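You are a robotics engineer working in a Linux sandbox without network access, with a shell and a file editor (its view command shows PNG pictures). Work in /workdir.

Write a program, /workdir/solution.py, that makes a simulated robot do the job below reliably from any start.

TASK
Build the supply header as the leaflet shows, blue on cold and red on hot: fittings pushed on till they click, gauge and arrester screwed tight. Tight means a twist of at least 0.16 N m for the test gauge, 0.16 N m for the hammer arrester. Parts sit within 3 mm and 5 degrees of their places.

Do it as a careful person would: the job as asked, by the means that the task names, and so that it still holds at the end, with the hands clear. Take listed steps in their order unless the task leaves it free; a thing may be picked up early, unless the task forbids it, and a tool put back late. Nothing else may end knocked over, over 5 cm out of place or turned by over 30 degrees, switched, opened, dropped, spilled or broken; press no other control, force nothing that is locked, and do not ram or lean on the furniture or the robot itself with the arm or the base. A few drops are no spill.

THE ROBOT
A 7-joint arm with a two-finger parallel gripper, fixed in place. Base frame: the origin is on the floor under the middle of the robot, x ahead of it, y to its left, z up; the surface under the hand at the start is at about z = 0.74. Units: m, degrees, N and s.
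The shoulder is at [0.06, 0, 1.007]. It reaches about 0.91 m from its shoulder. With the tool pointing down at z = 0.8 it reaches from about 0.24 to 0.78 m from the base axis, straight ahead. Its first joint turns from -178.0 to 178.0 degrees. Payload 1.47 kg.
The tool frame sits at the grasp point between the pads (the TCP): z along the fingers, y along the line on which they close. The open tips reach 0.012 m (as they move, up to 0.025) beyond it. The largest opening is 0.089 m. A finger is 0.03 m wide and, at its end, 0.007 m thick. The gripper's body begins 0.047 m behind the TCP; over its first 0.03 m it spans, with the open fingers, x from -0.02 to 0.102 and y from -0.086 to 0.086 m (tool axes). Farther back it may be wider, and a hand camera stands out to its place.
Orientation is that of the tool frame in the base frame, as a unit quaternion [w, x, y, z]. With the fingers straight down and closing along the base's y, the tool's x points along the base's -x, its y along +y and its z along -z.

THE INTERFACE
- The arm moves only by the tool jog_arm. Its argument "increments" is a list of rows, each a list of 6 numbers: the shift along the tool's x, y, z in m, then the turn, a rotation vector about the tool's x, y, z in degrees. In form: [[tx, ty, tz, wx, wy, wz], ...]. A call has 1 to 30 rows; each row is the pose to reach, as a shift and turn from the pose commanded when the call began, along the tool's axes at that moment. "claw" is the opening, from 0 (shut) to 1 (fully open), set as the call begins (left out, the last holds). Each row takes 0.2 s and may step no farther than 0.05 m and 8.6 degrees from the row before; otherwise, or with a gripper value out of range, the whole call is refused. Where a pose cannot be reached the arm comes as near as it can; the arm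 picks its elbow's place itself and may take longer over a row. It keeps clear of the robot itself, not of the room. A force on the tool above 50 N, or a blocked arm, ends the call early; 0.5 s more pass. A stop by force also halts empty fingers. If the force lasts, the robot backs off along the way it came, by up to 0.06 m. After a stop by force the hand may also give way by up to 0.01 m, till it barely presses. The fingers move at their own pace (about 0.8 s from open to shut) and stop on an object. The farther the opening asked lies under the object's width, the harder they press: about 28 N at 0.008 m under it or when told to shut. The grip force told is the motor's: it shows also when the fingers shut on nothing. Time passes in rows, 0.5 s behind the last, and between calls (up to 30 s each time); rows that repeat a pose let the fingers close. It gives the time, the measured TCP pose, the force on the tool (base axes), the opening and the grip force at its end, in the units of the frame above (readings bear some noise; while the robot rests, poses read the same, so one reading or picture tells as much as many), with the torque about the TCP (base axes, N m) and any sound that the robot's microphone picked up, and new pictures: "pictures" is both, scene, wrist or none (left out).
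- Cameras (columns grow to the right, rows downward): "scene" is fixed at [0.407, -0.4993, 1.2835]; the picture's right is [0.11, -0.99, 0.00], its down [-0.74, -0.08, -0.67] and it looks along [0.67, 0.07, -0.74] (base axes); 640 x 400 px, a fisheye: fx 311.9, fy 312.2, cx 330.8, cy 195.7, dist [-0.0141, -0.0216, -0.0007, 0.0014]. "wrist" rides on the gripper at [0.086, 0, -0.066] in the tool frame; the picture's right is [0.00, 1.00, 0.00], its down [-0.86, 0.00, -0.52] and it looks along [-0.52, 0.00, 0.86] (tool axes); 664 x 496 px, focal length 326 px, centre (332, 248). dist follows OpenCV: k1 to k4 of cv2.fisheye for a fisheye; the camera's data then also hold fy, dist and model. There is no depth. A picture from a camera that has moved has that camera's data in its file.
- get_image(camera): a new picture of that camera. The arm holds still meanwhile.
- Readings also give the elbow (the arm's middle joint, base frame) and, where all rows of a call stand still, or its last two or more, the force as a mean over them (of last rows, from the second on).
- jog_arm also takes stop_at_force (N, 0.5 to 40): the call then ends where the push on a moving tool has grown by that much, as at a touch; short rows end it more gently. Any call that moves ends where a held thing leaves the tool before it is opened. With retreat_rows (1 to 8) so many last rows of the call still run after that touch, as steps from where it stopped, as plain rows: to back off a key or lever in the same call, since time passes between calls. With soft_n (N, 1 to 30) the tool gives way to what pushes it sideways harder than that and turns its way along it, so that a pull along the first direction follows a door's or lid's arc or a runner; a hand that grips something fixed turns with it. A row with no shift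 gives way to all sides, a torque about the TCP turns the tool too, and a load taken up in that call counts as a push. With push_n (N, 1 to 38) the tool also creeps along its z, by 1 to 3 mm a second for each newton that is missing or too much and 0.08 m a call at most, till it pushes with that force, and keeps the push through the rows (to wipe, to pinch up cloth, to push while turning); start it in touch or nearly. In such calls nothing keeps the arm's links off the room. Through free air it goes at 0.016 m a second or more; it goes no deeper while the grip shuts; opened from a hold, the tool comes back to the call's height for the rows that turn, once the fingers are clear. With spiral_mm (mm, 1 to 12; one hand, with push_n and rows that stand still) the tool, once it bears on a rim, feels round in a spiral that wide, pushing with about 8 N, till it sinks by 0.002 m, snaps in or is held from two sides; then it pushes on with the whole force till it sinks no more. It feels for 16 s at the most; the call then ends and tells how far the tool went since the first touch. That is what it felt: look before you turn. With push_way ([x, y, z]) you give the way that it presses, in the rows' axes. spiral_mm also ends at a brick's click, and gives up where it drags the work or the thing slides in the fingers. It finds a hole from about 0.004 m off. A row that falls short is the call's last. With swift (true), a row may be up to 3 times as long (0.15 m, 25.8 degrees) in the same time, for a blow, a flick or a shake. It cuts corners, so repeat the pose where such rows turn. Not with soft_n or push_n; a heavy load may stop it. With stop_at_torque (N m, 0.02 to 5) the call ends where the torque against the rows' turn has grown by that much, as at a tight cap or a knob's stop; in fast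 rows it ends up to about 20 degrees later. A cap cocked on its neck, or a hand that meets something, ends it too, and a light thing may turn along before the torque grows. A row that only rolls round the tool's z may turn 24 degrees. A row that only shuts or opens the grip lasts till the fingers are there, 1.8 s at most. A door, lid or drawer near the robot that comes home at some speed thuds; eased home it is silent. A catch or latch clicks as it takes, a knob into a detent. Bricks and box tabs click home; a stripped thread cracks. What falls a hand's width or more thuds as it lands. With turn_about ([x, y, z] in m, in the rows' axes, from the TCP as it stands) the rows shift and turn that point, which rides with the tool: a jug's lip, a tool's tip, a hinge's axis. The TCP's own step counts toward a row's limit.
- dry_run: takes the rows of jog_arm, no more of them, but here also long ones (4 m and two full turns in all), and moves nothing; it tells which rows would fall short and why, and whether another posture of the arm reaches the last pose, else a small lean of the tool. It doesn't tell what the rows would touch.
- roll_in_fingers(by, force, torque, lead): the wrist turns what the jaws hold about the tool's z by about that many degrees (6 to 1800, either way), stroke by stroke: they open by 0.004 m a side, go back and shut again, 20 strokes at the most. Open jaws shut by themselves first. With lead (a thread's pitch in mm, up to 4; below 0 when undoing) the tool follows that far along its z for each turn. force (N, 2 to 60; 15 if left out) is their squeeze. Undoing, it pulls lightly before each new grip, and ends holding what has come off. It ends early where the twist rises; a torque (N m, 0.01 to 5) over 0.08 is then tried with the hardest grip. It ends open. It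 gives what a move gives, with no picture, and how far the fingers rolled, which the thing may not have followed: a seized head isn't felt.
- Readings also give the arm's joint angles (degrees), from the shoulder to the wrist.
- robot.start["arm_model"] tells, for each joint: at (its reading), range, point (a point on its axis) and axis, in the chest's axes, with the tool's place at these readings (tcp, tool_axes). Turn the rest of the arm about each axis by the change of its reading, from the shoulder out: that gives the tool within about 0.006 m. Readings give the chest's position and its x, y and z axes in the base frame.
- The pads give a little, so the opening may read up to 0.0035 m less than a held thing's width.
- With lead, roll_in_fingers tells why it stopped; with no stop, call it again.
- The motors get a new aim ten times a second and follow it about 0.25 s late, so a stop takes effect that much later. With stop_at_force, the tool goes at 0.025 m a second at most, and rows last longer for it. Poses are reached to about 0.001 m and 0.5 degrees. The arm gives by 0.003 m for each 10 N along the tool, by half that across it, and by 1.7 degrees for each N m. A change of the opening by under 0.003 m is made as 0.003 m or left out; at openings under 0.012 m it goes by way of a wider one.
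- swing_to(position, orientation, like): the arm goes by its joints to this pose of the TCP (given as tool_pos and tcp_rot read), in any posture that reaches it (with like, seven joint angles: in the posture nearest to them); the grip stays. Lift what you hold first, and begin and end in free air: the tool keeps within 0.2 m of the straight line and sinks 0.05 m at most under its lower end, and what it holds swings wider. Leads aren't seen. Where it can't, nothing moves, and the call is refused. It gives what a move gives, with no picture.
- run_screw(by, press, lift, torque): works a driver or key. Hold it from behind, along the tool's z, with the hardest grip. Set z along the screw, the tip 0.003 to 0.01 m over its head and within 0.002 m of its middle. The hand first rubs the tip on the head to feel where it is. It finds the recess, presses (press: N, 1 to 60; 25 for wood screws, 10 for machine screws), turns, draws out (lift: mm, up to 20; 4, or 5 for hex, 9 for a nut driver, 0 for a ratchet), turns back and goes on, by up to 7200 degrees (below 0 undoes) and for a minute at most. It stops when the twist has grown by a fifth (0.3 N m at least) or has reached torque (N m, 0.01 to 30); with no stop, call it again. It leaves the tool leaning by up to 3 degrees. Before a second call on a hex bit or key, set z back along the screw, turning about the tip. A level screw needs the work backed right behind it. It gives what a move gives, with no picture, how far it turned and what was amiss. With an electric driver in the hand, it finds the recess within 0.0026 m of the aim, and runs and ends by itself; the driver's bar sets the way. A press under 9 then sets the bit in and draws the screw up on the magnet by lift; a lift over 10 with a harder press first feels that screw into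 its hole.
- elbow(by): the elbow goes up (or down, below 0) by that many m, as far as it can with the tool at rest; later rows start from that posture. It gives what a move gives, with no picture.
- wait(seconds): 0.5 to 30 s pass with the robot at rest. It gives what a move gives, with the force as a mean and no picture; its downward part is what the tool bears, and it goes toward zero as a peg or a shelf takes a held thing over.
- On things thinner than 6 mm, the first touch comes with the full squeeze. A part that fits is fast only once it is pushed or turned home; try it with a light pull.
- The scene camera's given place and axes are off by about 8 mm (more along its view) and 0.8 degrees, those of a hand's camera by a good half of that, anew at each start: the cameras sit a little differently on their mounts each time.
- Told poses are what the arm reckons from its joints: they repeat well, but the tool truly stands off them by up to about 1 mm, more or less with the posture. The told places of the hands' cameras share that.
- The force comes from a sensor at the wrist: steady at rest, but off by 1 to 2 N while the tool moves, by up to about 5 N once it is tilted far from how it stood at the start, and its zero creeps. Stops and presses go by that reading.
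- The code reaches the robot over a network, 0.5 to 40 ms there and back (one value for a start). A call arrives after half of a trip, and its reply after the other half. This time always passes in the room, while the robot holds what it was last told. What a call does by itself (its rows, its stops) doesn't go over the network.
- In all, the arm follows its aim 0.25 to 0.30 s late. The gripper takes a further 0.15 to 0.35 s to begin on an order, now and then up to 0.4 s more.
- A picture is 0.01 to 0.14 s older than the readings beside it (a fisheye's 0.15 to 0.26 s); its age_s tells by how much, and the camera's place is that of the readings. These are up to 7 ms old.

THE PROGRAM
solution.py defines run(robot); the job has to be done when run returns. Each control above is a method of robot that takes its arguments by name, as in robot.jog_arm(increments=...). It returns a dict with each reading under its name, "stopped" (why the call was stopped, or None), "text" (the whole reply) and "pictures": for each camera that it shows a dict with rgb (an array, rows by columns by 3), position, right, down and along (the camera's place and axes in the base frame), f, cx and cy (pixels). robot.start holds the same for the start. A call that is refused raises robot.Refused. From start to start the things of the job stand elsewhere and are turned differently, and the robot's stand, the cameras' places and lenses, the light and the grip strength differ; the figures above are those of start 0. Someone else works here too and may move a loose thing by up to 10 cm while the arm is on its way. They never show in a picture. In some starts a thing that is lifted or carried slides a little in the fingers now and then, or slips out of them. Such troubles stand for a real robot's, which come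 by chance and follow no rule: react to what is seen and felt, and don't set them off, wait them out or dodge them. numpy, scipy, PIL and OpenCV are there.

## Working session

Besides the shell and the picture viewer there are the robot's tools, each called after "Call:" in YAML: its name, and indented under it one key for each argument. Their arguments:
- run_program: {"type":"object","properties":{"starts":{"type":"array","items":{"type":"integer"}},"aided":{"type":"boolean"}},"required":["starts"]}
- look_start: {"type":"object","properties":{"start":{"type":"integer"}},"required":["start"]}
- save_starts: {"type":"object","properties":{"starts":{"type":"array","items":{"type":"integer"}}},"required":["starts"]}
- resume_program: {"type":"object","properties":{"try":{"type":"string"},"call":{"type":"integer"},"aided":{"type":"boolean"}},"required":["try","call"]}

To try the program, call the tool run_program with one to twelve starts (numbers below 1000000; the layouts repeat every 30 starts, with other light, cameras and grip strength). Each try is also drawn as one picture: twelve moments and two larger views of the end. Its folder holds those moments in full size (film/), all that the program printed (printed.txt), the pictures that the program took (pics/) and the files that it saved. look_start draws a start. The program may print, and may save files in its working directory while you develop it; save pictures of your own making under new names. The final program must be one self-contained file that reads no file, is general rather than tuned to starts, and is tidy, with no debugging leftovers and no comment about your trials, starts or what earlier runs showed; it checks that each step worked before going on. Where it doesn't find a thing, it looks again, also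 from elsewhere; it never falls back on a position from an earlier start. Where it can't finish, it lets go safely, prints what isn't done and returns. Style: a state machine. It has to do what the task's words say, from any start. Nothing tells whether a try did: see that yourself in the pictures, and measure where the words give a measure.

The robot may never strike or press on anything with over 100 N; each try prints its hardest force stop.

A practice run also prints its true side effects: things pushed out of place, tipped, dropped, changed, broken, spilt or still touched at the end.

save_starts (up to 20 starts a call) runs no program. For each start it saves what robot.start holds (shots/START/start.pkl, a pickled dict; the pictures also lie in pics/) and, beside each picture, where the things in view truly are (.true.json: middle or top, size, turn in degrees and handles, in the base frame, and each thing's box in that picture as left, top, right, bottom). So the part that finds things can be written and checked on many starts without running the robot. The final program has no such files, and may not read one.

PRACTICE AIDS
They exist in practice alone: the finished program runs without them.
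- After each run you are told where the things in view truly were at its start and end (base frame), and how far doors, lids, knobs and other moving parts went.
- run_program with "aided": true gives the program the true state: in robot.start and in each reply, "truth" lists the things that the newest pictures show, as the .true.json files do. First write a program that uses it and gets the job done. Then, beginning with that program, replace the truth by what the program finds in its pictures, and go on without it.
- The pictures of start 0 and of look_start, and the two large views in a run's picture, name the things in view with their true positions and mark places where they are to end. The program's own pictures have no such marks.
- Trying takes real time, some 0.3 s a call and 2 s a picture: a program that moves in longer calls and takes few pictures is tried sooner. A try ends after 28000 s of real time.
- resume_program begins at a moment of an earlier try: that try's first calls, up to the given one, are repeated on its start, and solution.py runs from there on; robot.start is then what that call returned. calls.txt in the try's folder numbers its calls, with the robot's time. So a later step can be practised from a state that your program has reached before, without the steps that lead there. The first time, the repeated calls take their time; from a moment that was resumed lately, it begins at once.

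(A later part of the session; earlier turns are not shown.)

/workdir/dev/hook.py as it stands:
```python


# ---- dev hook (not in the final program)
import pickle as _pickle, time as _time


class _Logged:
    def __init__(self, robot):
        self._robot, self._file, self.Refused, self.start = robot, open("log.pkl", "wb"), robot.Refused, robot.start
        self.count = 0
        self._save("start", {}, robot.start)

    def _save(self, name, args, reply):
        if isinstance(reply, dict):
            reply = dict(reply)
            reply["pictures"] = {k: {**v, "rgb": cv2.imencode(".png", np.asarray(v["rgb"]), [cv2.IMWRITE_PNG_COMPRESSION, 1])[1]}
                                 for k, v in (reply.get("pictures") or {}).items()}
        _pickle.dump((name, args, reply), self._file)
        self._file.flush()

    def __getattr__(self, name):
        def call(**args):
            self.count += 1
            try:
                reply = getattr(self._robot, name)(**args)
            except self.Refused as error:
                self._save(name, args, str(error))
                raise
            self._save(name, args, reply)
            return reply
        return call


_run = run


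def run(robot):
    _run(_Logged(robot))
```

```bash
cd /workdir; ls; ls src dev; wc -l src/*; cat build.sh
```

```text
__pycache__
ba.py
build.sh
cal0.npy
cal0b.npy
dev
dump.py
dump2.py
kin.py
lib0.py
lib1.py
montage.py
ortho.py
pics
prof.py
runs
shots
show.py
solution.py
src
start0
tmp
dev:
common.py
hook.py
t1.py
t2.py
t3.py
t4.py
t5.py
t6.py
t7.py
x_survey.py

src:
10_geometry.py
20_solid.py
30_things.py
40_vision.py
45_scene.py
50_kinematics.py
55_plan.py
60_arm.py
   82 src/10_geometry.py
  150 src/20_solid.py
  136 src/30_things.py
  280 src/40_vision.py
  106 src/45_scene.py
  120 src/50_kinematics.py
  173 src/55_plan.py
   72 src/60_arm.py
 1119 total
#!/bin/bash
# build.sh [dev [extra files]] : concatenates src into solution.py
cd /workdir
if [ "$1" = dev ]; then shift; cat src/*.py "$@" dev/hook.py > solution.py; else cat src/*.py > solution.py; fi
python -m py_compile solution.py && wc -l solution.py
```

```bash
cd /workdir; cat src/00* src/10_geometry.py src/20_solid.py src/30_things.py
```

```text
"""Builds the supply header: finds the parts with the wrist camera, stands up those that lie,
sets each on its seat in the leaflet's order, and screws it tight or presses it till it clicks."""
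from dataclasses import dataclass
from functools import cache

import cv2
import numpy as np
from scipy.spatial.transform import Rotation

MM = 0.001
TABLE_Z = 0.74
X, Y, Z = np.eye(3)


# ---------------------------------------------------------------- poses (4 x 4, singly or stacked)

def shift(*offset):
    offset = np.asarray(offset[0] if len(offset) == 1 else offset, float)
    pose = np.tile(np.eye(4), offset.shape[:-1] + (1, 1))
    pose[..., :3, 3] = offset
    return pose


def turn(axis, degrees=1.0):
    """Turn about axis by degrees times the axis' length."""
    vector = np.asarray(degrees, float)[..., None] * np.asarray(axis, float)
    pose = np.tile(np.eye(4), vector.shape[:-1] + (1, 1))
    matrices = Rotation.from_rotvec(vector.reshape(-1, 3), degrees=True).as_matrix()
    pose[..., :3, :3] = matrices.reshape(vector.shape[:-1] + (3, 3))
    return pose


def nudge(step):
    """The pose of a step given as three shifts in m and three turns in degrees."""
    step = np.asarray(step, float)
    return shift(step[..., :3]) @ turn(step[..., 3:])


def step_of(pose):
    return np.r_[pose[:3, 3], Rotation.from_matrix(pose[:3, :3]).as_rotvec(degrees=True)]


def inverse(pose):
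    return np.linalg.inv(pose)


def carry(pose, points):
    return points @ np.swapaxes(pose[..., :3, :3], -1, -2) + pose[..., None, :3, 3]


def place_of(pose):
    return pose[..., :3, 3]


def norm(vectors):
    return np.linalg.norm(vectors, axis=-1)


def unit(vectors):
    return vectors / np.maximum(norm(vectors)[..., None], 1e-12)


def angle_between(a, b):
    return np.degrees(np.arccos(np.clip((unit(a) * unit(b)).sum(-1), -1, 1)))


def heading(vector):
    return np.degrees(np.arctan2(vector[..., 1], vector[..., 0]))


def wrapped(degrees):
    return (degrees + 180) % 360 - 180


def grid(*ranges):
    return np.stack(np.meshgrid(*ranges, indexing="ij"), -1).reshape(-1, len(ranges))


def all_products(first, second):
    return (first.reshape(-1, 1, 4, 4) @ second.reshape(1, -1, 4, 4)).reshape(-1, 4, 4)


# ---------------------------------------------------------------- shapes

GREY, DARK, WHITE, BRASS, COPPER, RED, BLUE, WOOD, ANY = range(9)


@dataclass
class Solid:
    """A union of boxes and tapered rods. size: half edges, or the two end radii and half length.
    Only pieces that are marked exact lend their outline to a fit."""
    frame: np.ndarray
    size: np.ndarray
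    is_box: np.ndarray
    colour: np.ndarray
    exact: np.ndarray

    def at(self, pose):
        return Solid(pose @ self.frame, self.size, self.is_box, self.colour, self.exact)

    def __add__(self, other):
        return Solid(*(np.concatenate(pair) for pair in zip(vars(self).values(), vars(other).values())))

    def only(self, which):
        return Solid(*(field[which] for field in vars(self).values()))

    def painted(self, colour):
        return Solid(self.frame, self.size, self.is_box, np.full_like(self.colour, colour), self.exact)

    def cast(self, eye, rays):
        """Distance along each ray to the first piece that it meets, and that piece (-1: none)."""
        depth, piece = np.full(len(rays), np.inf), np.full(len(rays), -1)
        for i, (frame, (a, b, half)) in enumerate(zip(self.frame, self.size)):
            o = (eye - frame[:3, 3]) @ frame[:3, :3]
            radius = norm(self.size[i])
            near = np.flatnonzero(rays @ (frame[:3, 3] - eye) > np.sqrt(o @ o - radius ** 2)
                                  if o @ o > radius ** 2 else np.ones(len(rays)))
            d = rays[near] @ frame[:3, :3] + 1e-12
            sides = np.sort([(-self.size[i] - o) / d, (self.size[i] - o) / d], axis=0)
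            if self.is_box[i]:
                enter, leave = sides[0].max(1), sides[1].min(1)
            else:
                slope = (b - a) / (2 * half)
                level, growth = (a + b) / 2 + slope * o[2], slope * d[:, 2]
                square = d[:, 0] ** 2 + d[:, 1] ** 2 - growth ** 2
                linear = d[:, :2] @ o[:2] - level * growth
                spread = linear ** 2 - square * (o[:2] @ o[:2] - level ** 2)
                root = np.sqrt(np.maximum(spread, 0))
                enter = np.where((square < 0) & (growth < 0), -np.inf, (-linear - root) / square)
                leave = np.where((square < 0) & (growth > 0), np.inf, (-linear + root) / square)
                enter = np.maximum(enter, sides[0][:, 2])
                leave = np.where(spread < 0, -np.inf, np.minimum(leave, sides[1][:, 2]))
            first = (enter < leave) & (enter > 0) & (enter < depth[near])
            depth[near[first]], piece[near[first]] = enter[first], i
        return depth, piece

    def distance(self, points, limit=0.04):
        """Distance from each point to the nearest piece, negative inside, and no more than limit."""
        flat = points.reshape(-1, 3)
        x, y, z = flat.T.copy()
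        nearest = np.full(len(flat), limit)
        halves = np.where(self.is_box[:, None], self.size, self.size[:, [0, 0, 2]].clip(self.size[:, [1, 1, 2]]))
        extents = (abs(self.frame[:, :3, :3]) @ halves[..., None])[..., 0] + limit
        lows, highs = place_of(self.frame) - extents, place_of(self.frame) + extents
        first, last = np.array([(a.min(initial=9), a.max(initial=-9)) for a in (x, y, z)]).T
        for i in np.flatnonzero(((lows < last) & (highs > first)).all(1)):
            near = np.flatnonzero((z < highs[i, 2]) & (x > lows[i, 0]) & (x < highs[i, 0]))
            near = near[(y[near] > lows[i, 1]) & (y[near] < highs[i, 1])]
            out = abs((np.c_[x[near], y[near], z[near]] - place_of(self.frame[i])) @ self.frame[i, :3, :3]).T
            if not self.is_box[i]:
                out[:2] = np.hypot(out[0], out[1]), -np.ones(len(near))
            out -= halves[i][:, None]
            nearest[near] = np.minimum(nearest[near], norm(np.maximum(out, 0).T) + np.minimum(out.max(0), 0))
        return nearest.reshape(points.shape[:-1])

    def outline(self, eye, spacing):
        """Points on the rims, edges and flanks that may show as an outline: places, directions, pieces."""
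        places, ways, pieces = [], [], []
        for i in np.flatnonzero(self.exact):
            frame, (a, b, half), lines, curves = self.frame[i], self.size[i], [], []
            if self.is_box[i]:
                corners = grid(*[(-1, 1)] * 3) * self.size[i]
                lines = [(corners[j], corners[j + bit]) for j in range(8) for bit in (1, 2, 4) if not j & bit]
            else:
                for radius, z in ((a, -half), (b, half)):
                    t = np.linspace(0, 2 * np.pi, max(12, int(2 * np.pi * radius / spacing)), endpoint=False)
                    curves.append((np.c_[radius * np.cos(t), radius * np.sin(t), z + 0 * t],
                                   np.c_[-np.sin(t), np.cos(t), 0 * t]))
                o = (eye - frame[:3, 3]) @ frame[:3, :3]
                cosine = ((a + b) / 2 + (b - a) / (2 * half) * o[2]) / norm(o[:2])
                if abs(cosine) < 1:
                    for t in np.arctan2(o[1], o[0]) + np.arccos(cosine) * np.array([-1, 1]):
                        side = np.array([np.cos(t), np.sin(t), 0])
                        lines.append((a * side - half * Z, b * side + half * Z))
            for start, end in lines:
                count = int(np.clip(round(norm(end - start) / spacing), 0, 60))
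                t = (np.arange(count)[:, None] + 0.5) / max(count, 1)
                curves.append((start + t * (end - start), unit(end - start) + 0 * t))
            for points, directions in curves:
                places.append(carry(frame, points))
                ways.append(directions @ frame[:3, :3].T)
                pieces.append(np.full(len(points), i))
        return np.concatenate(places), np.concatenate(ways), np.concatenate(pieces)

    def skin(self, spacing):
        """Even samples of the outer surface: places, outward normals as long as the area, colours."""
        places, normals, colours = [], [], []
        for i, (frame, size) in enumerate(zip(self.frame, self.size)):
            (a, b, half), patches = size, []
            if self.is_box[i]:
                counts = np.maximum(1, np.round(2 * size / spacing)).astype(int)
                for axis, sign in grid(range(3), (-1, 1)):
                    ticks = [[sign] if k == axis else (2 * np.arange(n) + 1) / n - 1 for k, n in enumerate(counts)]
                    points = grid(*ticks) * size
                    area = 4 * size.prod() / size[axis] / len(points)
                    patches.append((points, np.tile(sign * area * np.eye(3)[axis], (len(points), 1))))
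            else:
                for (r0, z0), (r1, z1) in (((0, -half), (a, -half)), ((a, -half), (b, half)), ((b, half), (0, half))):
                    rings = max(1, round(np.hypot(r1 - r0, z1 - z0) / spacing))
                    for k in range(rings):
                        r, z = r0 + (r1 - r0) * (k + 0.5) / rings, z0 + (z1 - z0) * (k + 0.5) / rings
                        count = max(3, round(2 * np.pi * r / spacing))
                        t = 2 * np.pi * (np.arange(count) + k / 2) / count
                        side = np.c_[np.cos(t), np.sin(t), 0 * t]
                        patches.append((r * side + z * Z,
                                        ((z1 - z0) * side + (r0 - r1) * Z) * 2 * np.pi * r / count / rings))
            places.append(carry(frame, np.concatenate([p for p, _ in patches])))
            normals.append(np.concatenate([n for _, n in patches]) @ frame[:3, :3].T)
            colours.append(np.full(len(places[-1]), self.colour[i]))
        places, normals, colours = map(np.concatenate, (places, normals, colours))
        outer = self.distance(places + 0.05 * MM * unit(normals)) > 0
        return places[outer], normals[outer], colours[outer]


def box(xs, ys, zs, colour, exact=True):
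    """A box from its spans in mm."""
    spans = np.array([xs, ys, zs]) * MM
    return Solid(shift(spans.mean(1))[None], abs(np.diff(spans).T) / 2,
                 np.array([True]), np.array([colour]), np.array([exact]))


def rod(z0, z1, r0, colour, r1=None, exact=True):
    """A rod along z from its ends and radii in mm."""
    size = np.array([[r0, r0 if r1 is None else r1, (z1 - z0) / 2]]) * MM
    return Solid(shift(0, 0, (z0 + z1) / 2 * MM)[None], size,
                 np.array([False]), np.array([colour]), np.array([exact]))


def union(*solids):
    return sum(solids[1:], solids[0])


# ---------------------------------------------------------------- the things of the job
# A part's frame lies in the middle of its lower end, z up its axis, a valve's lever towards x.
# The board's frame lies on the table under its middle, x from the hot pipe to the cold one.

def valve_shape(colour):
    return union(rod(0, 4, 11.5, WHITE), rod(4, 17, 13, BRASS), rod(17, 45, 12.5, BRASS, exact=False),
                 rod(45, 58, 13, BRASS), rod(58, 62, 11.5, colour),
                 rod(-0.1, 62.1, 8.5, ANY, exact=False),
                 rod(12, 20, 4, BRASS, exact=False).at(shift(0, 0, 31 * MM) @ turn(Y, 90)),
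                 box((19, 27), (-7.5, 7.5), (23, 59), colour))


def tail_shape(colour):
    return union(rod(0, 19.5, 8, colour), rod(19.5, 22.5, 8, DARK), rod(22.5, 80, 8, colour))


CAP = union(rod(0, 4, 11.5, WHITE), rod(4, 17, 13, BRASS), rod(17, 22, 13, BRASS, 11.5),
            rod(22, 26.5, 11.5, BRASS), rod(26.5, 28, 11.5, BRASS, 10), rod(-0.1, 1, 8.5, ANY, exact=False))
ARRESTER = union(rod(0, 16, 14.3, BRASS, exact=False), rod(16, 22, 12.5, COPPER, 14.3), rod(22, 50, 14.3, COPPER),
                 rod(50, 76, 14.6, WHITE), rod(76, 94, 14.3, COPPER), rod(94, 102, 14.3, COPPER, 10))
GAUGE = union(rod(0, 26, 11, BRASS, exact=False), rod(26, 47.8, 25, DARK), rod(47, 48, 23.5, WHITE))


def manifold(colour, side):
    """One pipe with its clamps and outlets; the other is the same, turned end for end."""
    lying = shift(0, 0, 32 * MM) @ turn(X, -90)
    pipe = union(rod(-147, 147, 14.3, COPPER), rod(147, 162, 15.3, COPPER), rod(-162, -147, 15.3, COPPER),
                 rod(162, 171, 13, BRASS, exact=False), rod(171, 178, 10, BRASS, exact=False)).at(lying)
    stub = union(rod(40, 50, 10, COPPER), rod(50, 79.5, 8, COPPER))
    stud = union(rod(36, 60, 12 - side, BRASS, exact=False), rod(60, 71.5, 8.4 - 1.9 * side, BRASS))
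    return union(pipe, stud.at(shift(0, -120 * MM * side, 0)),
                 *[stub.at(shift(0, y * MM * side, 0)) for y in (115, 40, -35)],
                 *[box((-20, 20), (y - 7, y + 7), (12, 52), colour, exact=False) for y in (-77.5, 77.5)],
                 box((27 * side, 43 * side), (-25, 25), (12, 12.2), colour)).at(shift(40 * MM * side, 0, 0))


BOARD = union(box((-88, 88), (-175, 175), (0, 12), WOOD), manifold(BLUE, 1), manifold(RED, -1))
RACK = box((-25, 25), (-75, 75), (0, 17), WOOD)
PLATE_TOP, RACK_FLOOR = 0.012, 0.005
LEAFLET = box((0, 4), (-210, 210), (0, 300), WHITE).at(turn(Y, 30))
TABLE = box((-3000, 3000), (-3000, 3000), (-50, 0), GREY, exact=False).at(shift(0, 0, TABLE_Z))
WORKTOP = union(box((-370, 420), (-595, 595), (-50, 0), GREY, exact=False),
                box((-3000, 3000), (-3000, 3000), (-50, -1), ANY, exact=False),
                box((440, 500), (-1500, 1500), (0, 700), ANY, exact=False))

CAMERA = shift(0.0865, 0, -0.0655) @ turn(Y, -31) @ turn(Z, 90)
FULL_OPENING = 0.089


def tip_reach(opening):
    """How far the finger tips stand beyond the TCP; they swing on links 55 mm long."""
    return np.sqrt(0.055 ** 2 - (opening / 2 - 0.009) ** 2) - 0.030


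def fingers(opening):
    finger = union(box((-15, 15), (0, 7), (-16, 0), DARK), box((-15, 15), (0, 10), (-44, -16), DARK),
                   box((-15, 15), (2, 18), (-52, -44), DARK), box((-16, 16), (4, 41), (-76, -52), DARK))
    finger = finger.at(shift(0, opening / 2, tip_reach(opening)))
    return finger + finger.at(turn(Z, 180))


@dataclass(eq=False)
class Kind:
    name: str
    shape: Solid
    length: float
    radius: float
    colour: int              # what shows most of it
    span: tuple              # the stretch of its axis that the fingers can hold
    lever: float = 0.0       # how far the lever stands out beyond the body
    lead: float = 0.0        # pitch in mm if it is screwed on

    def __post_init__(self):
        self.skin = self.shape.skin(self.radius / 1.6)
        self.fine_skin = self.shape.skin(self.radius / 4)

    def resting_poses(self):
        """The ways it can rest on the table, with its middle over the origin; the usual ones first."""
        spins = turn(Z, np.arange(0, 360, 15.0))
        ends = spins if self.lever else spins[:1]
        middle = shift(0, 0, -self.length / 2)
        standing = shift(0, 0, TABLE_Z + self.length / 2) @ ends
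        lying = shift(0, 0, TABLE_Z + self.radius) @ spins @ turn(X, 90)
        rolls = (-11, 191) if self.lever else (0,)
        return [standing @ middle, *[lying @ turn(Z, roll) @ middle for roll in rolls],
                standing @ turn(X, 180) @ middle]


END_CAP = Kind("end cap", CAP, 0.028, 0.013, BRASS, (0.004, 0.018))
TEST_GAUGE = Kind("test gauge", GAUGE, 0.048, 0.025, WHITE, (0.026, 0.048), lead=1.8)
HAMMER_ARRESTER = Kind("hammer arrester", ARRESTER, 0.102, 0.0145, COPPER, (0.020, 0.094), lead=1.8)
BLUE_VALVE = Kind("blue valve", valve_shape(BLUE), 0.062, 0.013, BRASS, (0.023, 0.058), lever=0.014)
RED_VALVE = Kind("red valve", valve_shape(RED), 0.062, 0.013, BRASS, (0.023, 0.058), lever=0.014)
BLUE_TAIL = Kind("blue tail", tail_shape(BLUE), 0.080, 0.008, BLUE, (0.024, 0.080))
RED_TAIL = Kind("red tail", tail_shape(RED), 0.080, 0.008, RED, (0.024, 0.080))
KINDS = (END_CAP, TEST_GAUGE, HAMMER_ARRESTER, BLUE_VALVE, RED_VALVE, BLUE_TAIL, RED_TAIL)


@dataclass(eq=False)
class Part:
    kind: Kind
    pose: np.ndarray

    @property
    def solid(self):
        return self.kind.shape.at(self.pose)

    @property
    def middle(self):
        return place_of(self.pose) + self.pose[:3, 2] * self.kind.length / 2

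    @property
    def tilt(self):
        return angle_between(self.pose[:3, 2], Z)


@dataclass
class Seat:
    """Where a part is to end: the place of its lower end on the board, in mm."""
    kind: Kind
    place: tuple
    depth: float = 0.018     # how far it goes down from the rim that it first meets

    def pose(self, board):
        return board @ shift(np.array(self.place) * MM) @ turn(Z, 180)


OUTLETS = (((40, 115), BLUE_VALVE, BLUE_TAIL), ((40, 40), BLUE_VALVE, BLUE_TAIL),
           ((-40, -115), RED_VALVE, RED_TAIL), ((-40, -40), RED_VALVE, RED_TAIL))
SEATS = (Seat(HAMMER_ARRESTER, (-40, 120, 62), 0.010), Seat(TEST_GAUGE, (40, -120, 62), 0.010),
         Seat(END_CAP, (40, -35, 62)), Seat(END_CAP, (-40, 35, 62)),
         *[Seat(valve, (*at, 62)) for at, valve, _ in OUTLETS],
         *[Seat(tail, (*at, 106)) for at, _, tail in OUTLETS],
         *[Seat(END_CAP, (*at, 168)) for at, _, _ in OUTLETS])

cat: 'src/00*': No such file or directory
```

```bash
cd /workdir; cat src/40_vision.py src/45_scene.py
```

```text
# ---------------------------------------------------------------- seeing

# Colours relative to the table's grey: log red/green, log blue/green, their spread along and
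# across that hue, log brightness and its spread.
SHADES = ((GREY, 0.001, 0.00, 0.06, 0.06, -0.08, 0.25), (DARK, 0.03, -0.03, 0.12, 0.12, -1.2, 0.40),
          (WHITE, 0.02, -0.04, 0.065, 0.06, 0.75, 0.25), (BRASS, 0.25, -0.76, 0.18, 0.07, 0.35, 0.60),
          (BRASS, 0.00, -0.30, 0.10, 0.05, 0.80, 0.15), (COPPER, 0.60, -0.47, 0.18, 0.07, 0.20, 0.60),
          (RED, 1.00, -0.10, 0.25, 0.10, 0.40, 0.50), (BLUE, -0.36, 0.53, 0.20, 0.12, 0.25, 0.50),
          (WOOD, 0.165, -0.25, 0.06, 0.05, 0.25, 0.35))


class Picture:
    """A wrist picture with the chance of each colour at each pixel."""

    def __init__(self, shot, tool, opening, mount, around):
        self.rgb = np.asarray(shot["rgb"], np.float32)
        self.focal, self.centre = shot["f"], np.array([shot["cx"], shot["cy"]]) - 0.5
        self.size = np.array(self.rgb.shape[1::-1])
        self.told = shift(shot["position"])
        self.told[:3, :3] = Rotation.from_matrix(np.c_[shot["right"], shot["down"], shot["along"]]).as_matrix()
        self.camera, self.tool = self.told @ mount, tool
        self.fingers, self.fans = fingers(opening).at(tool).painted(ANY), {}
        self.chances = self.classify(self.render(around + self.fingers, 8)[0] == GREY)
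        self.colours = self.chances.argmax(0)

    def classify(self, on_table):
        logs = np.log(cv2.GaussianBlur(self.rgb, (0, 0), 0.6) + 4)
        sample = logs[on_table & (np.ptp(logs, axis=2) < 0.35) & (logs.max(2) > 3.5)]
        logs = logs - np.median(sample if len(sample) > 2000 else logs.reshape(-1, 3), axis=0)
        red, blue, bright = logs[..., 0] - logs[..., 1], logs[..., 2] - logs[..., 1], logs.max(2)
        chances = np.zeros((ANY, *bright.shape), np.float32)
        for colour, a, b, along, across, level, spread in SHADES:
            hue = (a * a + b * b) ** 0.5
            misfit = (((red * a + blue * b) / hue - hue) / along) ** 2 + ((blue * a - red * b) / hue / across) ** 2
            misfit += ((bright - level) / spread) ** 2
            chances[colour] += (1 + misfit / 12) ** -7.5 / (along * across * spread)
        return chances / chances.sum(0)

    def project(self, points, camera=None):
        seen = carry(inverse(self.camera if camera is None else camera), points)
        return self.centre + self.focal * seen[..., :2] / np.maximum(seen[..., 2:], 1e-3)

    def rays(self, pixels, camera=None):
        camera = self.camera if camera is None else camera
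        return unit(np.c_[(pixels - self.centre) / self.focal, np.ones(len(pixels))]) @ camera[:3, :3].T

    def frames(self, pixels, border=0):
        return ((pixels >= border) & (pixels <= self.size - 1 - border)).all(-1)

    def render(self, solid, step=2):
        """The colour (-1: none) and distance that this solid alone would give each pixel."""
        if step not in self.fans:
            rows, columns = (np.arange(0, n, step) + (step - 1) / 2 for n in self.size[::-1])
            self.fans[step] = self.rays(grid(rows, columns)[:, ::-1]).reshape(len(rows), len(columns), 3)
        depth, piece = solid.cast(place_of(self.camera), self.fans[step].reshape(-1, 3))
        return [cv2.resize(image.astype(np.float32).reshape(self.fans[step].shape[:2]), tuple(self.size),
                           interpolation=cv2.INTER_NEAREST)
                for image in (np.where(piece < 0, -1, solid.colour[piece]), np.minimum(depth, 9))]

    def sample(self, image, pixels):
        pixels = pixels.astype(np.float32)
        return cv2.remap(image, pixels[..., 0], pixels[..., 1], cv2.INTER_LINEAR, borderMode=cv2.BORDER_REPLICATE)

    def edges(self, camera, solid, others, reach):
        """Looks for the solid's outline within reach pixels of where it should be. Gives the outline
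        points that were found, their normals and places in the picture, and how many were tried."""
        eye, scene = place_of(camera), solid + others + self.fingers
        spacing = 4 * norm(place_of(solid.frame) - eye).min() / self.focal
        points, ways, pieces = solid.outline(eye, spacing)
        pixels = self.project(points, camera)
        normals = unit(self.project(points + 0.1 * MM * ways, camera) - pixels)[:, ::-1] * [1, -1]
        keep = self.frames(pixels, reach + 4)
        points, pixels, normals, pieces = points[keep], pixels[keep], normals[keep], pieces[keep]
        probes = pixels + np.array([-2.5, -0.3, 0.3, 2.5])[:, None, None] * normals
        depth, piece = (a.reshape(4, -1) for a in scene.cast(eye, self.rays(probes.reshape(-1, 2), camera)))
        colour = np.where(piece < 0, ANY, scene.colour[piece])
        flip = piece[2] == pieces
        normals[flip], colour[:, flip] = -normals[flip], colour[::-1, flip]
        keep = ((piece[1] == pieces) != flip) & (colour[0] == colour[1]) & (colour[2] == colour[3])
        keep &= (colour[1] != colour[2]) & (colour[1] != ANY) & (depth[1:3].min(0) > norm(points - eye) - 4 * MM)
        points, pixels, normals, inner, outer = (a[keep] for a in (points, pixels, normals, colour[1], colour[2]))
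        if not len(points):
            return points, normals, pixels, 0
        offsets, each = np.arange(-reach - 3, reach + 3.1, 0.5), np.arange(len(points))
        lines = pixels[:, None] + offsets[:, None] * normals[:, None]
        chances = np.array([self.sample(chance, lines) for chance in self.chances])
        plain = np.isin(outer, (GREY, DARK, ANY)) & (inner > WHITE)
        beyond = np.where(plain[:, None], 1 - chances[inner, each], chances[np.minimum(outer, WOOD), each])
        total = np.cumsum(chances[inner, each] - beyond, axis=1)
        drop = (total[:, 5:-7] + total[:, 6:-6] - total[:, :-12] - total[:, 12:]) / 11
        best = (drop - 0.1 * abs(offsets[6:-6]) / reach).argmax(1)
        pixels = pixels + offsets[6:-6][best, None] * normals
        pixels = pixels + self.edge_offset(pixels, normals)[:, None] * normals
        keep = drop[each, best] > 0.45
        return points[keep], normals[keep], pixels[keep], len(points)

    def edge_offset(self, pixels, normals):
        """Where along the normals the inner colour has half given way to the outer one. A change of
        hue counts for more than one of brightness, as round things are shaded towards their outline."""
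        offsets = np.arange(-3, 3.1, 0.5)
        line = self.sample(self.rgb, pixels[:, None] + offsets[:, None] * normals[:, None])
        inner, outer = line[:, :2].mean(1), line[:, -2:].mean(1)
        change = outer - inner
        change -= SHADING * unit(inner) * (change * unit(inner)).sum(1, keepdims=True)
        share = ((line[:, 2:-2] - inner[:, None]) * change[:, None]).sum(2)
        share /= np.maximum(((outer - inner) * change).sum(1, keepdims=True), 1e-6)
        return 2.25 - 0.5 * np.clip(share, -0.2, 1.2).sum(1)


SHADING = 0.9


def fit_outlines(pictures, arrange, spread, others, reaches=(6, 3, 2)):
    """Finds the numbers, each within about its spread of zero, for which the things that
    arrange(numbers, i) gives as (camera, [(shape, pose), ...]) show as in picture i.
    Gives them with the share of each thing's outline that is matched."""
    numbers, spread = np.zeros(len(spread)), np.asarray(spread, float)

    def misses(numbers):
        layouts = [arrange(numbers, i) for i in range(len(pictures))]
        return np.concatenate([
            ((pictures[i].project(points, inverse(layouts[i][1][j][1]) @ layouts[i][0]) - pixels) * normals).sum(1)
            for i, j, points, normals, pixels, _ in found])

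    for reach in reaches:
        found = []
        for i, picture in enumerate(pictures):
            camera, things = arrange(numbers, i)
            solids = [shape.at(pose) for shape, pose in things]
            for j, solid in enumerate(solids):
                points, *rest = picture.edges(camera, solid, union(others, *solids[:j], *solids[j + 1:]), reach)
                found.append((i, j, carry(inverse(things[j][1]), points), *rest))
        miss = misses(numbers)
        slopes = np.array([(misses(numbers + 0.01 * row) - miss) / 0.01 for row in np.diag(spread)]).T
        step = np.zeros(len(spread))
        for width in np.geomspace(reach, max(0.5, reach / 5), 8):
            weighted = slopes.T / (1 + ((miss + slopes @ step) / width) ** 2) / 2
            step = -np.linalg.solve(weighted @ slopes + np.eye(len(spread)), weighted @ miss + numbers / spread)
        numbers = numbers + step * spread
    owner = np.concatenate([np.full(len(entry[2]), entry[1]) for entry in found])
    matched = owner[abs(misses(numbers)) < 1.2]
    return numbers, [(matched == j).sum() / max(10, sum(entry[5] for entry in found if entry[1] == j))
                     for j in range(len(things))]


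class Evidence:
    """How much each pixel of a picture speaks for (to 1) or against (to -1) a new thing of each
    colour. Pixels that the known things account for say nothing."""

    def __init__(self, picture, known):
        self.picture, self.depth = picture, np.full(picture.colours.shape, 9, np.float32)
        against = picture.chances * np.array([1, 0.6, 0.5, 0.5, 0.5, 0.5, 0.5, 1], np.float32)[:, None, None]
        self.support = np.concatenate([picture.chances + against - against.sum(0), 0 * against[:1]])
        self.discount(known + picture.fingers)

    def discount(self, solid):
        expected, depth = self.picture.render(solid)
        self.depth = np.minimum(self.depth, depth)
        for colour in {*solid.colour} - {GREY}:
            near = cv2.dilate((expected == colour).astype(np.uint8), np.ones((7, 7))) > 0
            rows, columns = np.nonzero(near if colour == ANY else near & (self.picture.colours == colour))
            self.support[WOOD if colour == WOOD else slice(None), rows, columns] = 0

    def rate(self, skin, poses):
        """For each pose: the area of the skin that the picture bears out less the area that it
        belies, and the area on which the picture has a say."""
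        picture, (places, normals, colours) = self.picture, skin
        score, say = np.zeros((2, len(poses)))
        middles = carry(poses, places.mean(0)[None])[:, 0]
        framed = np.flatnonzero(picture.frames(picture.project(middles), -2000 * np.ptp(places, axis=0).max()))
        for some in np.array_split(framed, 1 + len(framed) * len(places) // 50000) if len(framed) else ():
            seen = (inverse(picture.camera) @ poses[some]).astype(np.float32)
            x, y, z = np.moveaxis(seen[:, :3] @ np.c_[places, np.ones(len(places))].T.astype(np.float32), 1, 0)
            eyes, far = -np.einsum("nij,ni->nj", seen[:, :3, :3], seen[:, :3, 3]), np.sqrt(x * x + y * y + z * z)
            area = np.maximum(eyes @ normals.T - (places * normals).sum(1), 0) / far
            scale = picture.focal / np.maximum(z, 1e-3)
            u, v = ((a * scale + centre + 0.5).astype(int) for a, centre in zip((x, y), picture.centre))
            inside = (u > 0) & (u < picture.size[0]) & (v > 0) & (v < picture.size[1])
            pixel = (v * picture.size[0] + u) * inside
            shown = inside & (far < self.depth.take(pixel) + 0.004)
            value = area * shown * self.support.take(pixel + colours * self.depth.size)
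            score[some], say[some] = value.sum(1), abs(value).sum(1)
        return np.array([score, say])

    def spots(self, colour, height):
        """Where the rays through the pixels of this colour pass this height."""
        thick = cv2.erode((self.support[colour] > 0.3).astype(np.uint8), np.ones((3, 3)))
        rays = self.picture.rays(2 * np.argwhere(thick[::2, ::2])[:, ::-1])
        rays, eye = rays[rays[:, 2] < -0.4], place_of(self.picture.camera)
        return eye + rays * (height - eye[2]) / rays[:, 2:]


class Search:
    """Looks for things in some pictures by what the known things leave unexplained."""

    def __init__(self, pictures, known):
        self.views = [Evidence(picture, known) for picture in pictures]

    def discount(self, solid):
        for view in self.views:
            view.discount(solid)

    def rate(self, skin, poses):
        return sum(view.rate(skin, poses) for view in self.views)

    def bareness(self, part):
        """The share of a part's place at which the pictures show nothing but the table."""
        places, normals, colours = part.kind.fine_skin
        score, say = self.rate((places, normals, np.full_like(colours, GREY)), part.pose[None])[:, 0]
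        return (score + say) / 2 / max(say, 0.8 * part.kind.length * part.kind.radius)

    def spots(self, colour, height, pitch):
        """Places on a grid at which something of this colour shows at this height, at z = 0."""
        places = np.concatenate([view.spots(colour, height) for view in self.views])
        cells = np.unique(np.round(places / pitch) @ [1, 1j, 0]) * pitch
        return np.c_[cells.real, cells.imag, np.zeros(len(cells))]

    def climb(self, skin, pose, steps, rounds=4):
        """Improves a pose by ever smaller steps: shifts and turns about its middle, in base axes."""
        steps = np.asarray(steps, float)
        moves = nudge(grid(*[(0, -step, step) if step else (0,) for step in steps]))
        for _ in range(rounds):
            middle = shift(carry(pose, skin[0].mean(0)[None])[0])
            for _ in range(3):
                poses = middle @ moves @ inverse(middle) @ pose
                best = self.rate(skin, poses)[0].argmax()
                pose = poses[best]
                if best == 0:
                    break
            steps = steps / 2
            moves = nudge(grid(*[(0, -step, step) if step else (0,) for step in steps]))
        return pose

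    def best_of(self, shape, spacing, poses, steps):
        """The best pose of a large thing near one of these, and how well it is borne out (-1 to 1)."""
        skin = shape.skin(spacing)
        if not len(poses):
            return np.eye(4), -1.0
        rough = [values[::max(1, len(skin[0]) // 250)] for values in skin]
        scores = self.rate(rough, poses)[0]
        poses = np.array([self.climb(skin, poses[i], steps) for i in np.argsort(-scores)[:4]])
        score, say = self.rate(skin, poses)
        best = score.argmax()
        return poses[best], score[best] / max(say[best], 0.25 * norm(skin[1]).sum() / 2)

    def candidates(self, kind, floor):
        """Likely resting poses of this kind of part. floor() gives the height over the table on which
        a part would rest at each place, NaN where none can."""
        for poses in kind.resting_poses():
            spots = self.spots(kind.colour, Part(kind, poses[0]).middle[2], 0.006)
            spots[:, 2] = floor(spots)
            spots = spots[np.isfinite(spots[:, 2])]
            poses = all_products(shift(spots), poses).reshape(len(spots), len(poses), 4, 4)
            score, say = self.rate(kind.skin, poses.reshape(-1, 4, 4)).reshape(2, *poses.shape[:2])
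            score[score < 0.15 * say + 0.02 * kind.length * kind.radius] = 0
            while score.any():
                spot, way = np.unravel_index(score.argmax(), score.shape)
                score[norm(spots - spots[spot]) < 0.02] = 0
                yield Part(kind, self.climb(kind.fine_skin, poses[spot, way], [0.003, 0.003, 0, 0, 0, 6], 3))

    def parts(self, floor):
        """The parts in view, found one after the other by how much each explains."""
        found, left = [], [part for kind in KINDS for part in self.candidates(kind, floor)]
        ratings = [self.rate(part.kind.fine_skin, part.pose[None])[:, 0] for part in left]
        while left:
            best = np.argmax([score * (1 - 0.0008 * part.tilt) for part, (score, _) in zip(left, ratings)])
            part, (score, say) = left.pop(best), ratings.pop(best)
            if score > 0.33 * say and score > 0.6 * part.kind.length * part.kind.radius:
                part.score = score / say, score / (2 * part.kind.length * part.kind.radius)
                found.append(part)
                self.discount(part.solid)
                for i, other in enumerate(left):
                    if part.solid.distance(other.middle) < other.kind.radius * 0.7:
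                        ratings[i] = np.zeros(2)
                    elif norm(other.middle - part.middle) < 0.15 and ratings[i][0] > 0:
                        again = self.rate(other.kind.fine_skin, other.pose[None])[:, 0]
                        ratings[i] = again * (again[0] > 0.5 * ratings[i][0])
        return found


# ---------------------------------------------------------------- what is known of the table

def flat(numbers):
    """A step on the table: two shifts and a turn."""
    return nudge([numbers[0], numbers[1], 0, 0, 0, numbers[2]])


def fit_on_table(pictures, shape, pose, others, reaches):
    """Slides and turns a thing till its outline fits. Gives its pose and the share that is matched."""
    middle = shift(place_of(shape.at(pose).frame).mean(0))

    def moved(numbers):
        return middle @ flat(numbers) @ inverse(middle) @ pose

    numbers, (match,) = fit_outlines(pictures, lambda numbers, i: (pictures[i].camera, [(shape, moved(numbers))]),
                                     [0.01, 0.01, 5], others, reaches)
    return moved(numbers), match


class Scene:
    """The board, what stands round it, the loose parts and the mounted ones."""

    def __init__(self):
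        self.mount = np.eye(4)       # how the camera sits off its told place
        self.board = None
        self.table = TABLE
        self.props = []              # leaflet and racks
        self.loose, self.mounted = [], []

    def fixtures(self):
        return union(self.table, *([] if self.board is None else [BOARD.at(self.board)]), *self.props,
                     *[part.solid for part in self.mounted])

    def solid(self, without=None):
        return union(self.fixtures(), *[part.solid for part in self.loose if part is not without])

    def on_worktop(self, places):
        x, y, _ = carry(inverse(self.board), places).T
        return (x > -0.36) & (x < 0.33) & (abs(y) < 0.585) & (norm((places - SHOULDER)[:, :2]) < 0.91)

    def floor(self, places):
        """The height over the table on which a part would rest at each place; NaN where there's no room."""
        low = places * [1, 1, 0] + (TABLE_Z + 0.010) * Z
        heights = np.where(BOARD.at(self.board).distance(low) < 0, PLATE_TOP, 0)
        for rack in self.props[1:]:
            heights[rack.distance(low) < 0] = RACK_FLOOR
        room = self.solid().distance(low + 0.015 * Z) > 0.004
        return np.where(self.on_worktop(places) & room, heights, np.nan)

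    def find_board(self, picture):
        search = Search([picture], TABLE)
        spots = search.spots(COPPER, TABLE_Z + 0.04, 0.02)
        spots = spots[abs(norm(spots) - 0.6) < 0.3] + TABLE_Z * Z
        poses = all_products(shift(spots), turn(Z, np.arange(0, 360, 15.0)) @ shift(0.04, 0, 0))
        pose, rating = search.best_of(BOARD, 0.008, poses, [0.01, 0.01, 0, 0, 0, 5])
        if rating > 0.18:
            pose, match = fit_on_table([picture], BOARD, pose, TABLE, (12, 8, 4, 2))
            if match > 0.3:
                self.board, self.table = pose, WORKTOP.at(pose)
        return self.board is not None

    def calibrate(self, pictures):
        """Finds the board's pose and the camera's mount together, from views of it from all sides."""
        def arrange(numbers, i):
            camera = pictures[i].told @ self.mount @ nudge(numbers[:6]) @ nudge(numbers[9 + 6 * i:15 + 6 * i])
            return camera, [(BOARD, self.board @ flat(numbers[6:9]))]

        spread = [0.004] * 3 + [0.6] * 3 + [0.008, 0.008, 2] + ([0.0004] * 3 + [0.04] * 3) * len(pictures)
        numbers, (match,) = fit_outlines(pictures, arrange, spread, TABLE, (14, 8, 4, 2, 2))
        if match > 0.6:
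            self.mount, self.board = self.mount @ nudge(numbers[:6]), self.board @ flat(numbers[6:9])
            self.table = WORKTOP.at(self.board)
        return match > 0.6

    def find_props(self, pictures):
        """Finds the leaflet behind the board, and the two racks."""
        self.props = []
        search = Search(pictures, self.fixtures())
        steps = grid(np.arange(0.12, 0.34, 0.02), np.arange(-0.3, 0.3, 0.03), [0], [0], [0], np.arange(-32, 33, 8))
        pose, rating = search.best_of(LEAFLET, 0.012, self.board @ nudge(steps), [0.01, 0.015, 0, 0, 0, 4])
        if rating < 0.15:
            return False
        self.props.append(LEAFLET.at(fit_on_table(pictures, LEAFLET, pose, TABLE, (12, 6, 3))[0]).painted(ANY))
        search.discount(self.props[0])
        for _ in range(2):
            spots = search.spots(WOOD, TABLE_Z + 0.017, 0.015)
            spots = spots[self.on_worktop(spots)] + TABLE_Z * Z
            poses = all_products(shift(spots), turn(Z, np.arange(0, 180, 15.0)))
            pose, rating = search.best_of(RACK, 0.008, poses, [0.008, 0.008, 0, 0, 0, 5])
            if rating < 0.15:
                return False
            self.props.append(RACK.at(fit_on_table(pictures, RACK, pose, TABLE, (6, 3))[0]))
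            search.discount(self.props[-1])
        return True

    def update(self, pictures, anew=None, held=()):
        """Brings the loose parts up to date. The part anew is found afresh, wherever it seems to be."""
        search = Search(pictures, union(self.fixtures(), *[part.solid for part in held]))
        bare = {part: search.bareness(part) for part in self.loose if part is not anew}
        self.loose = [part for part in bare if bare[part] < 0.3]
        for part in self.loose:
            search.discount(part.solid)
        found = search.parts(self.floor)
        self.loose += found + [part for part in bare if 0.3 <= bare[part] < 0.7 and not any(
            norm(part.middle - other.middle) < part.kind.length for other in found)]
        return found
```

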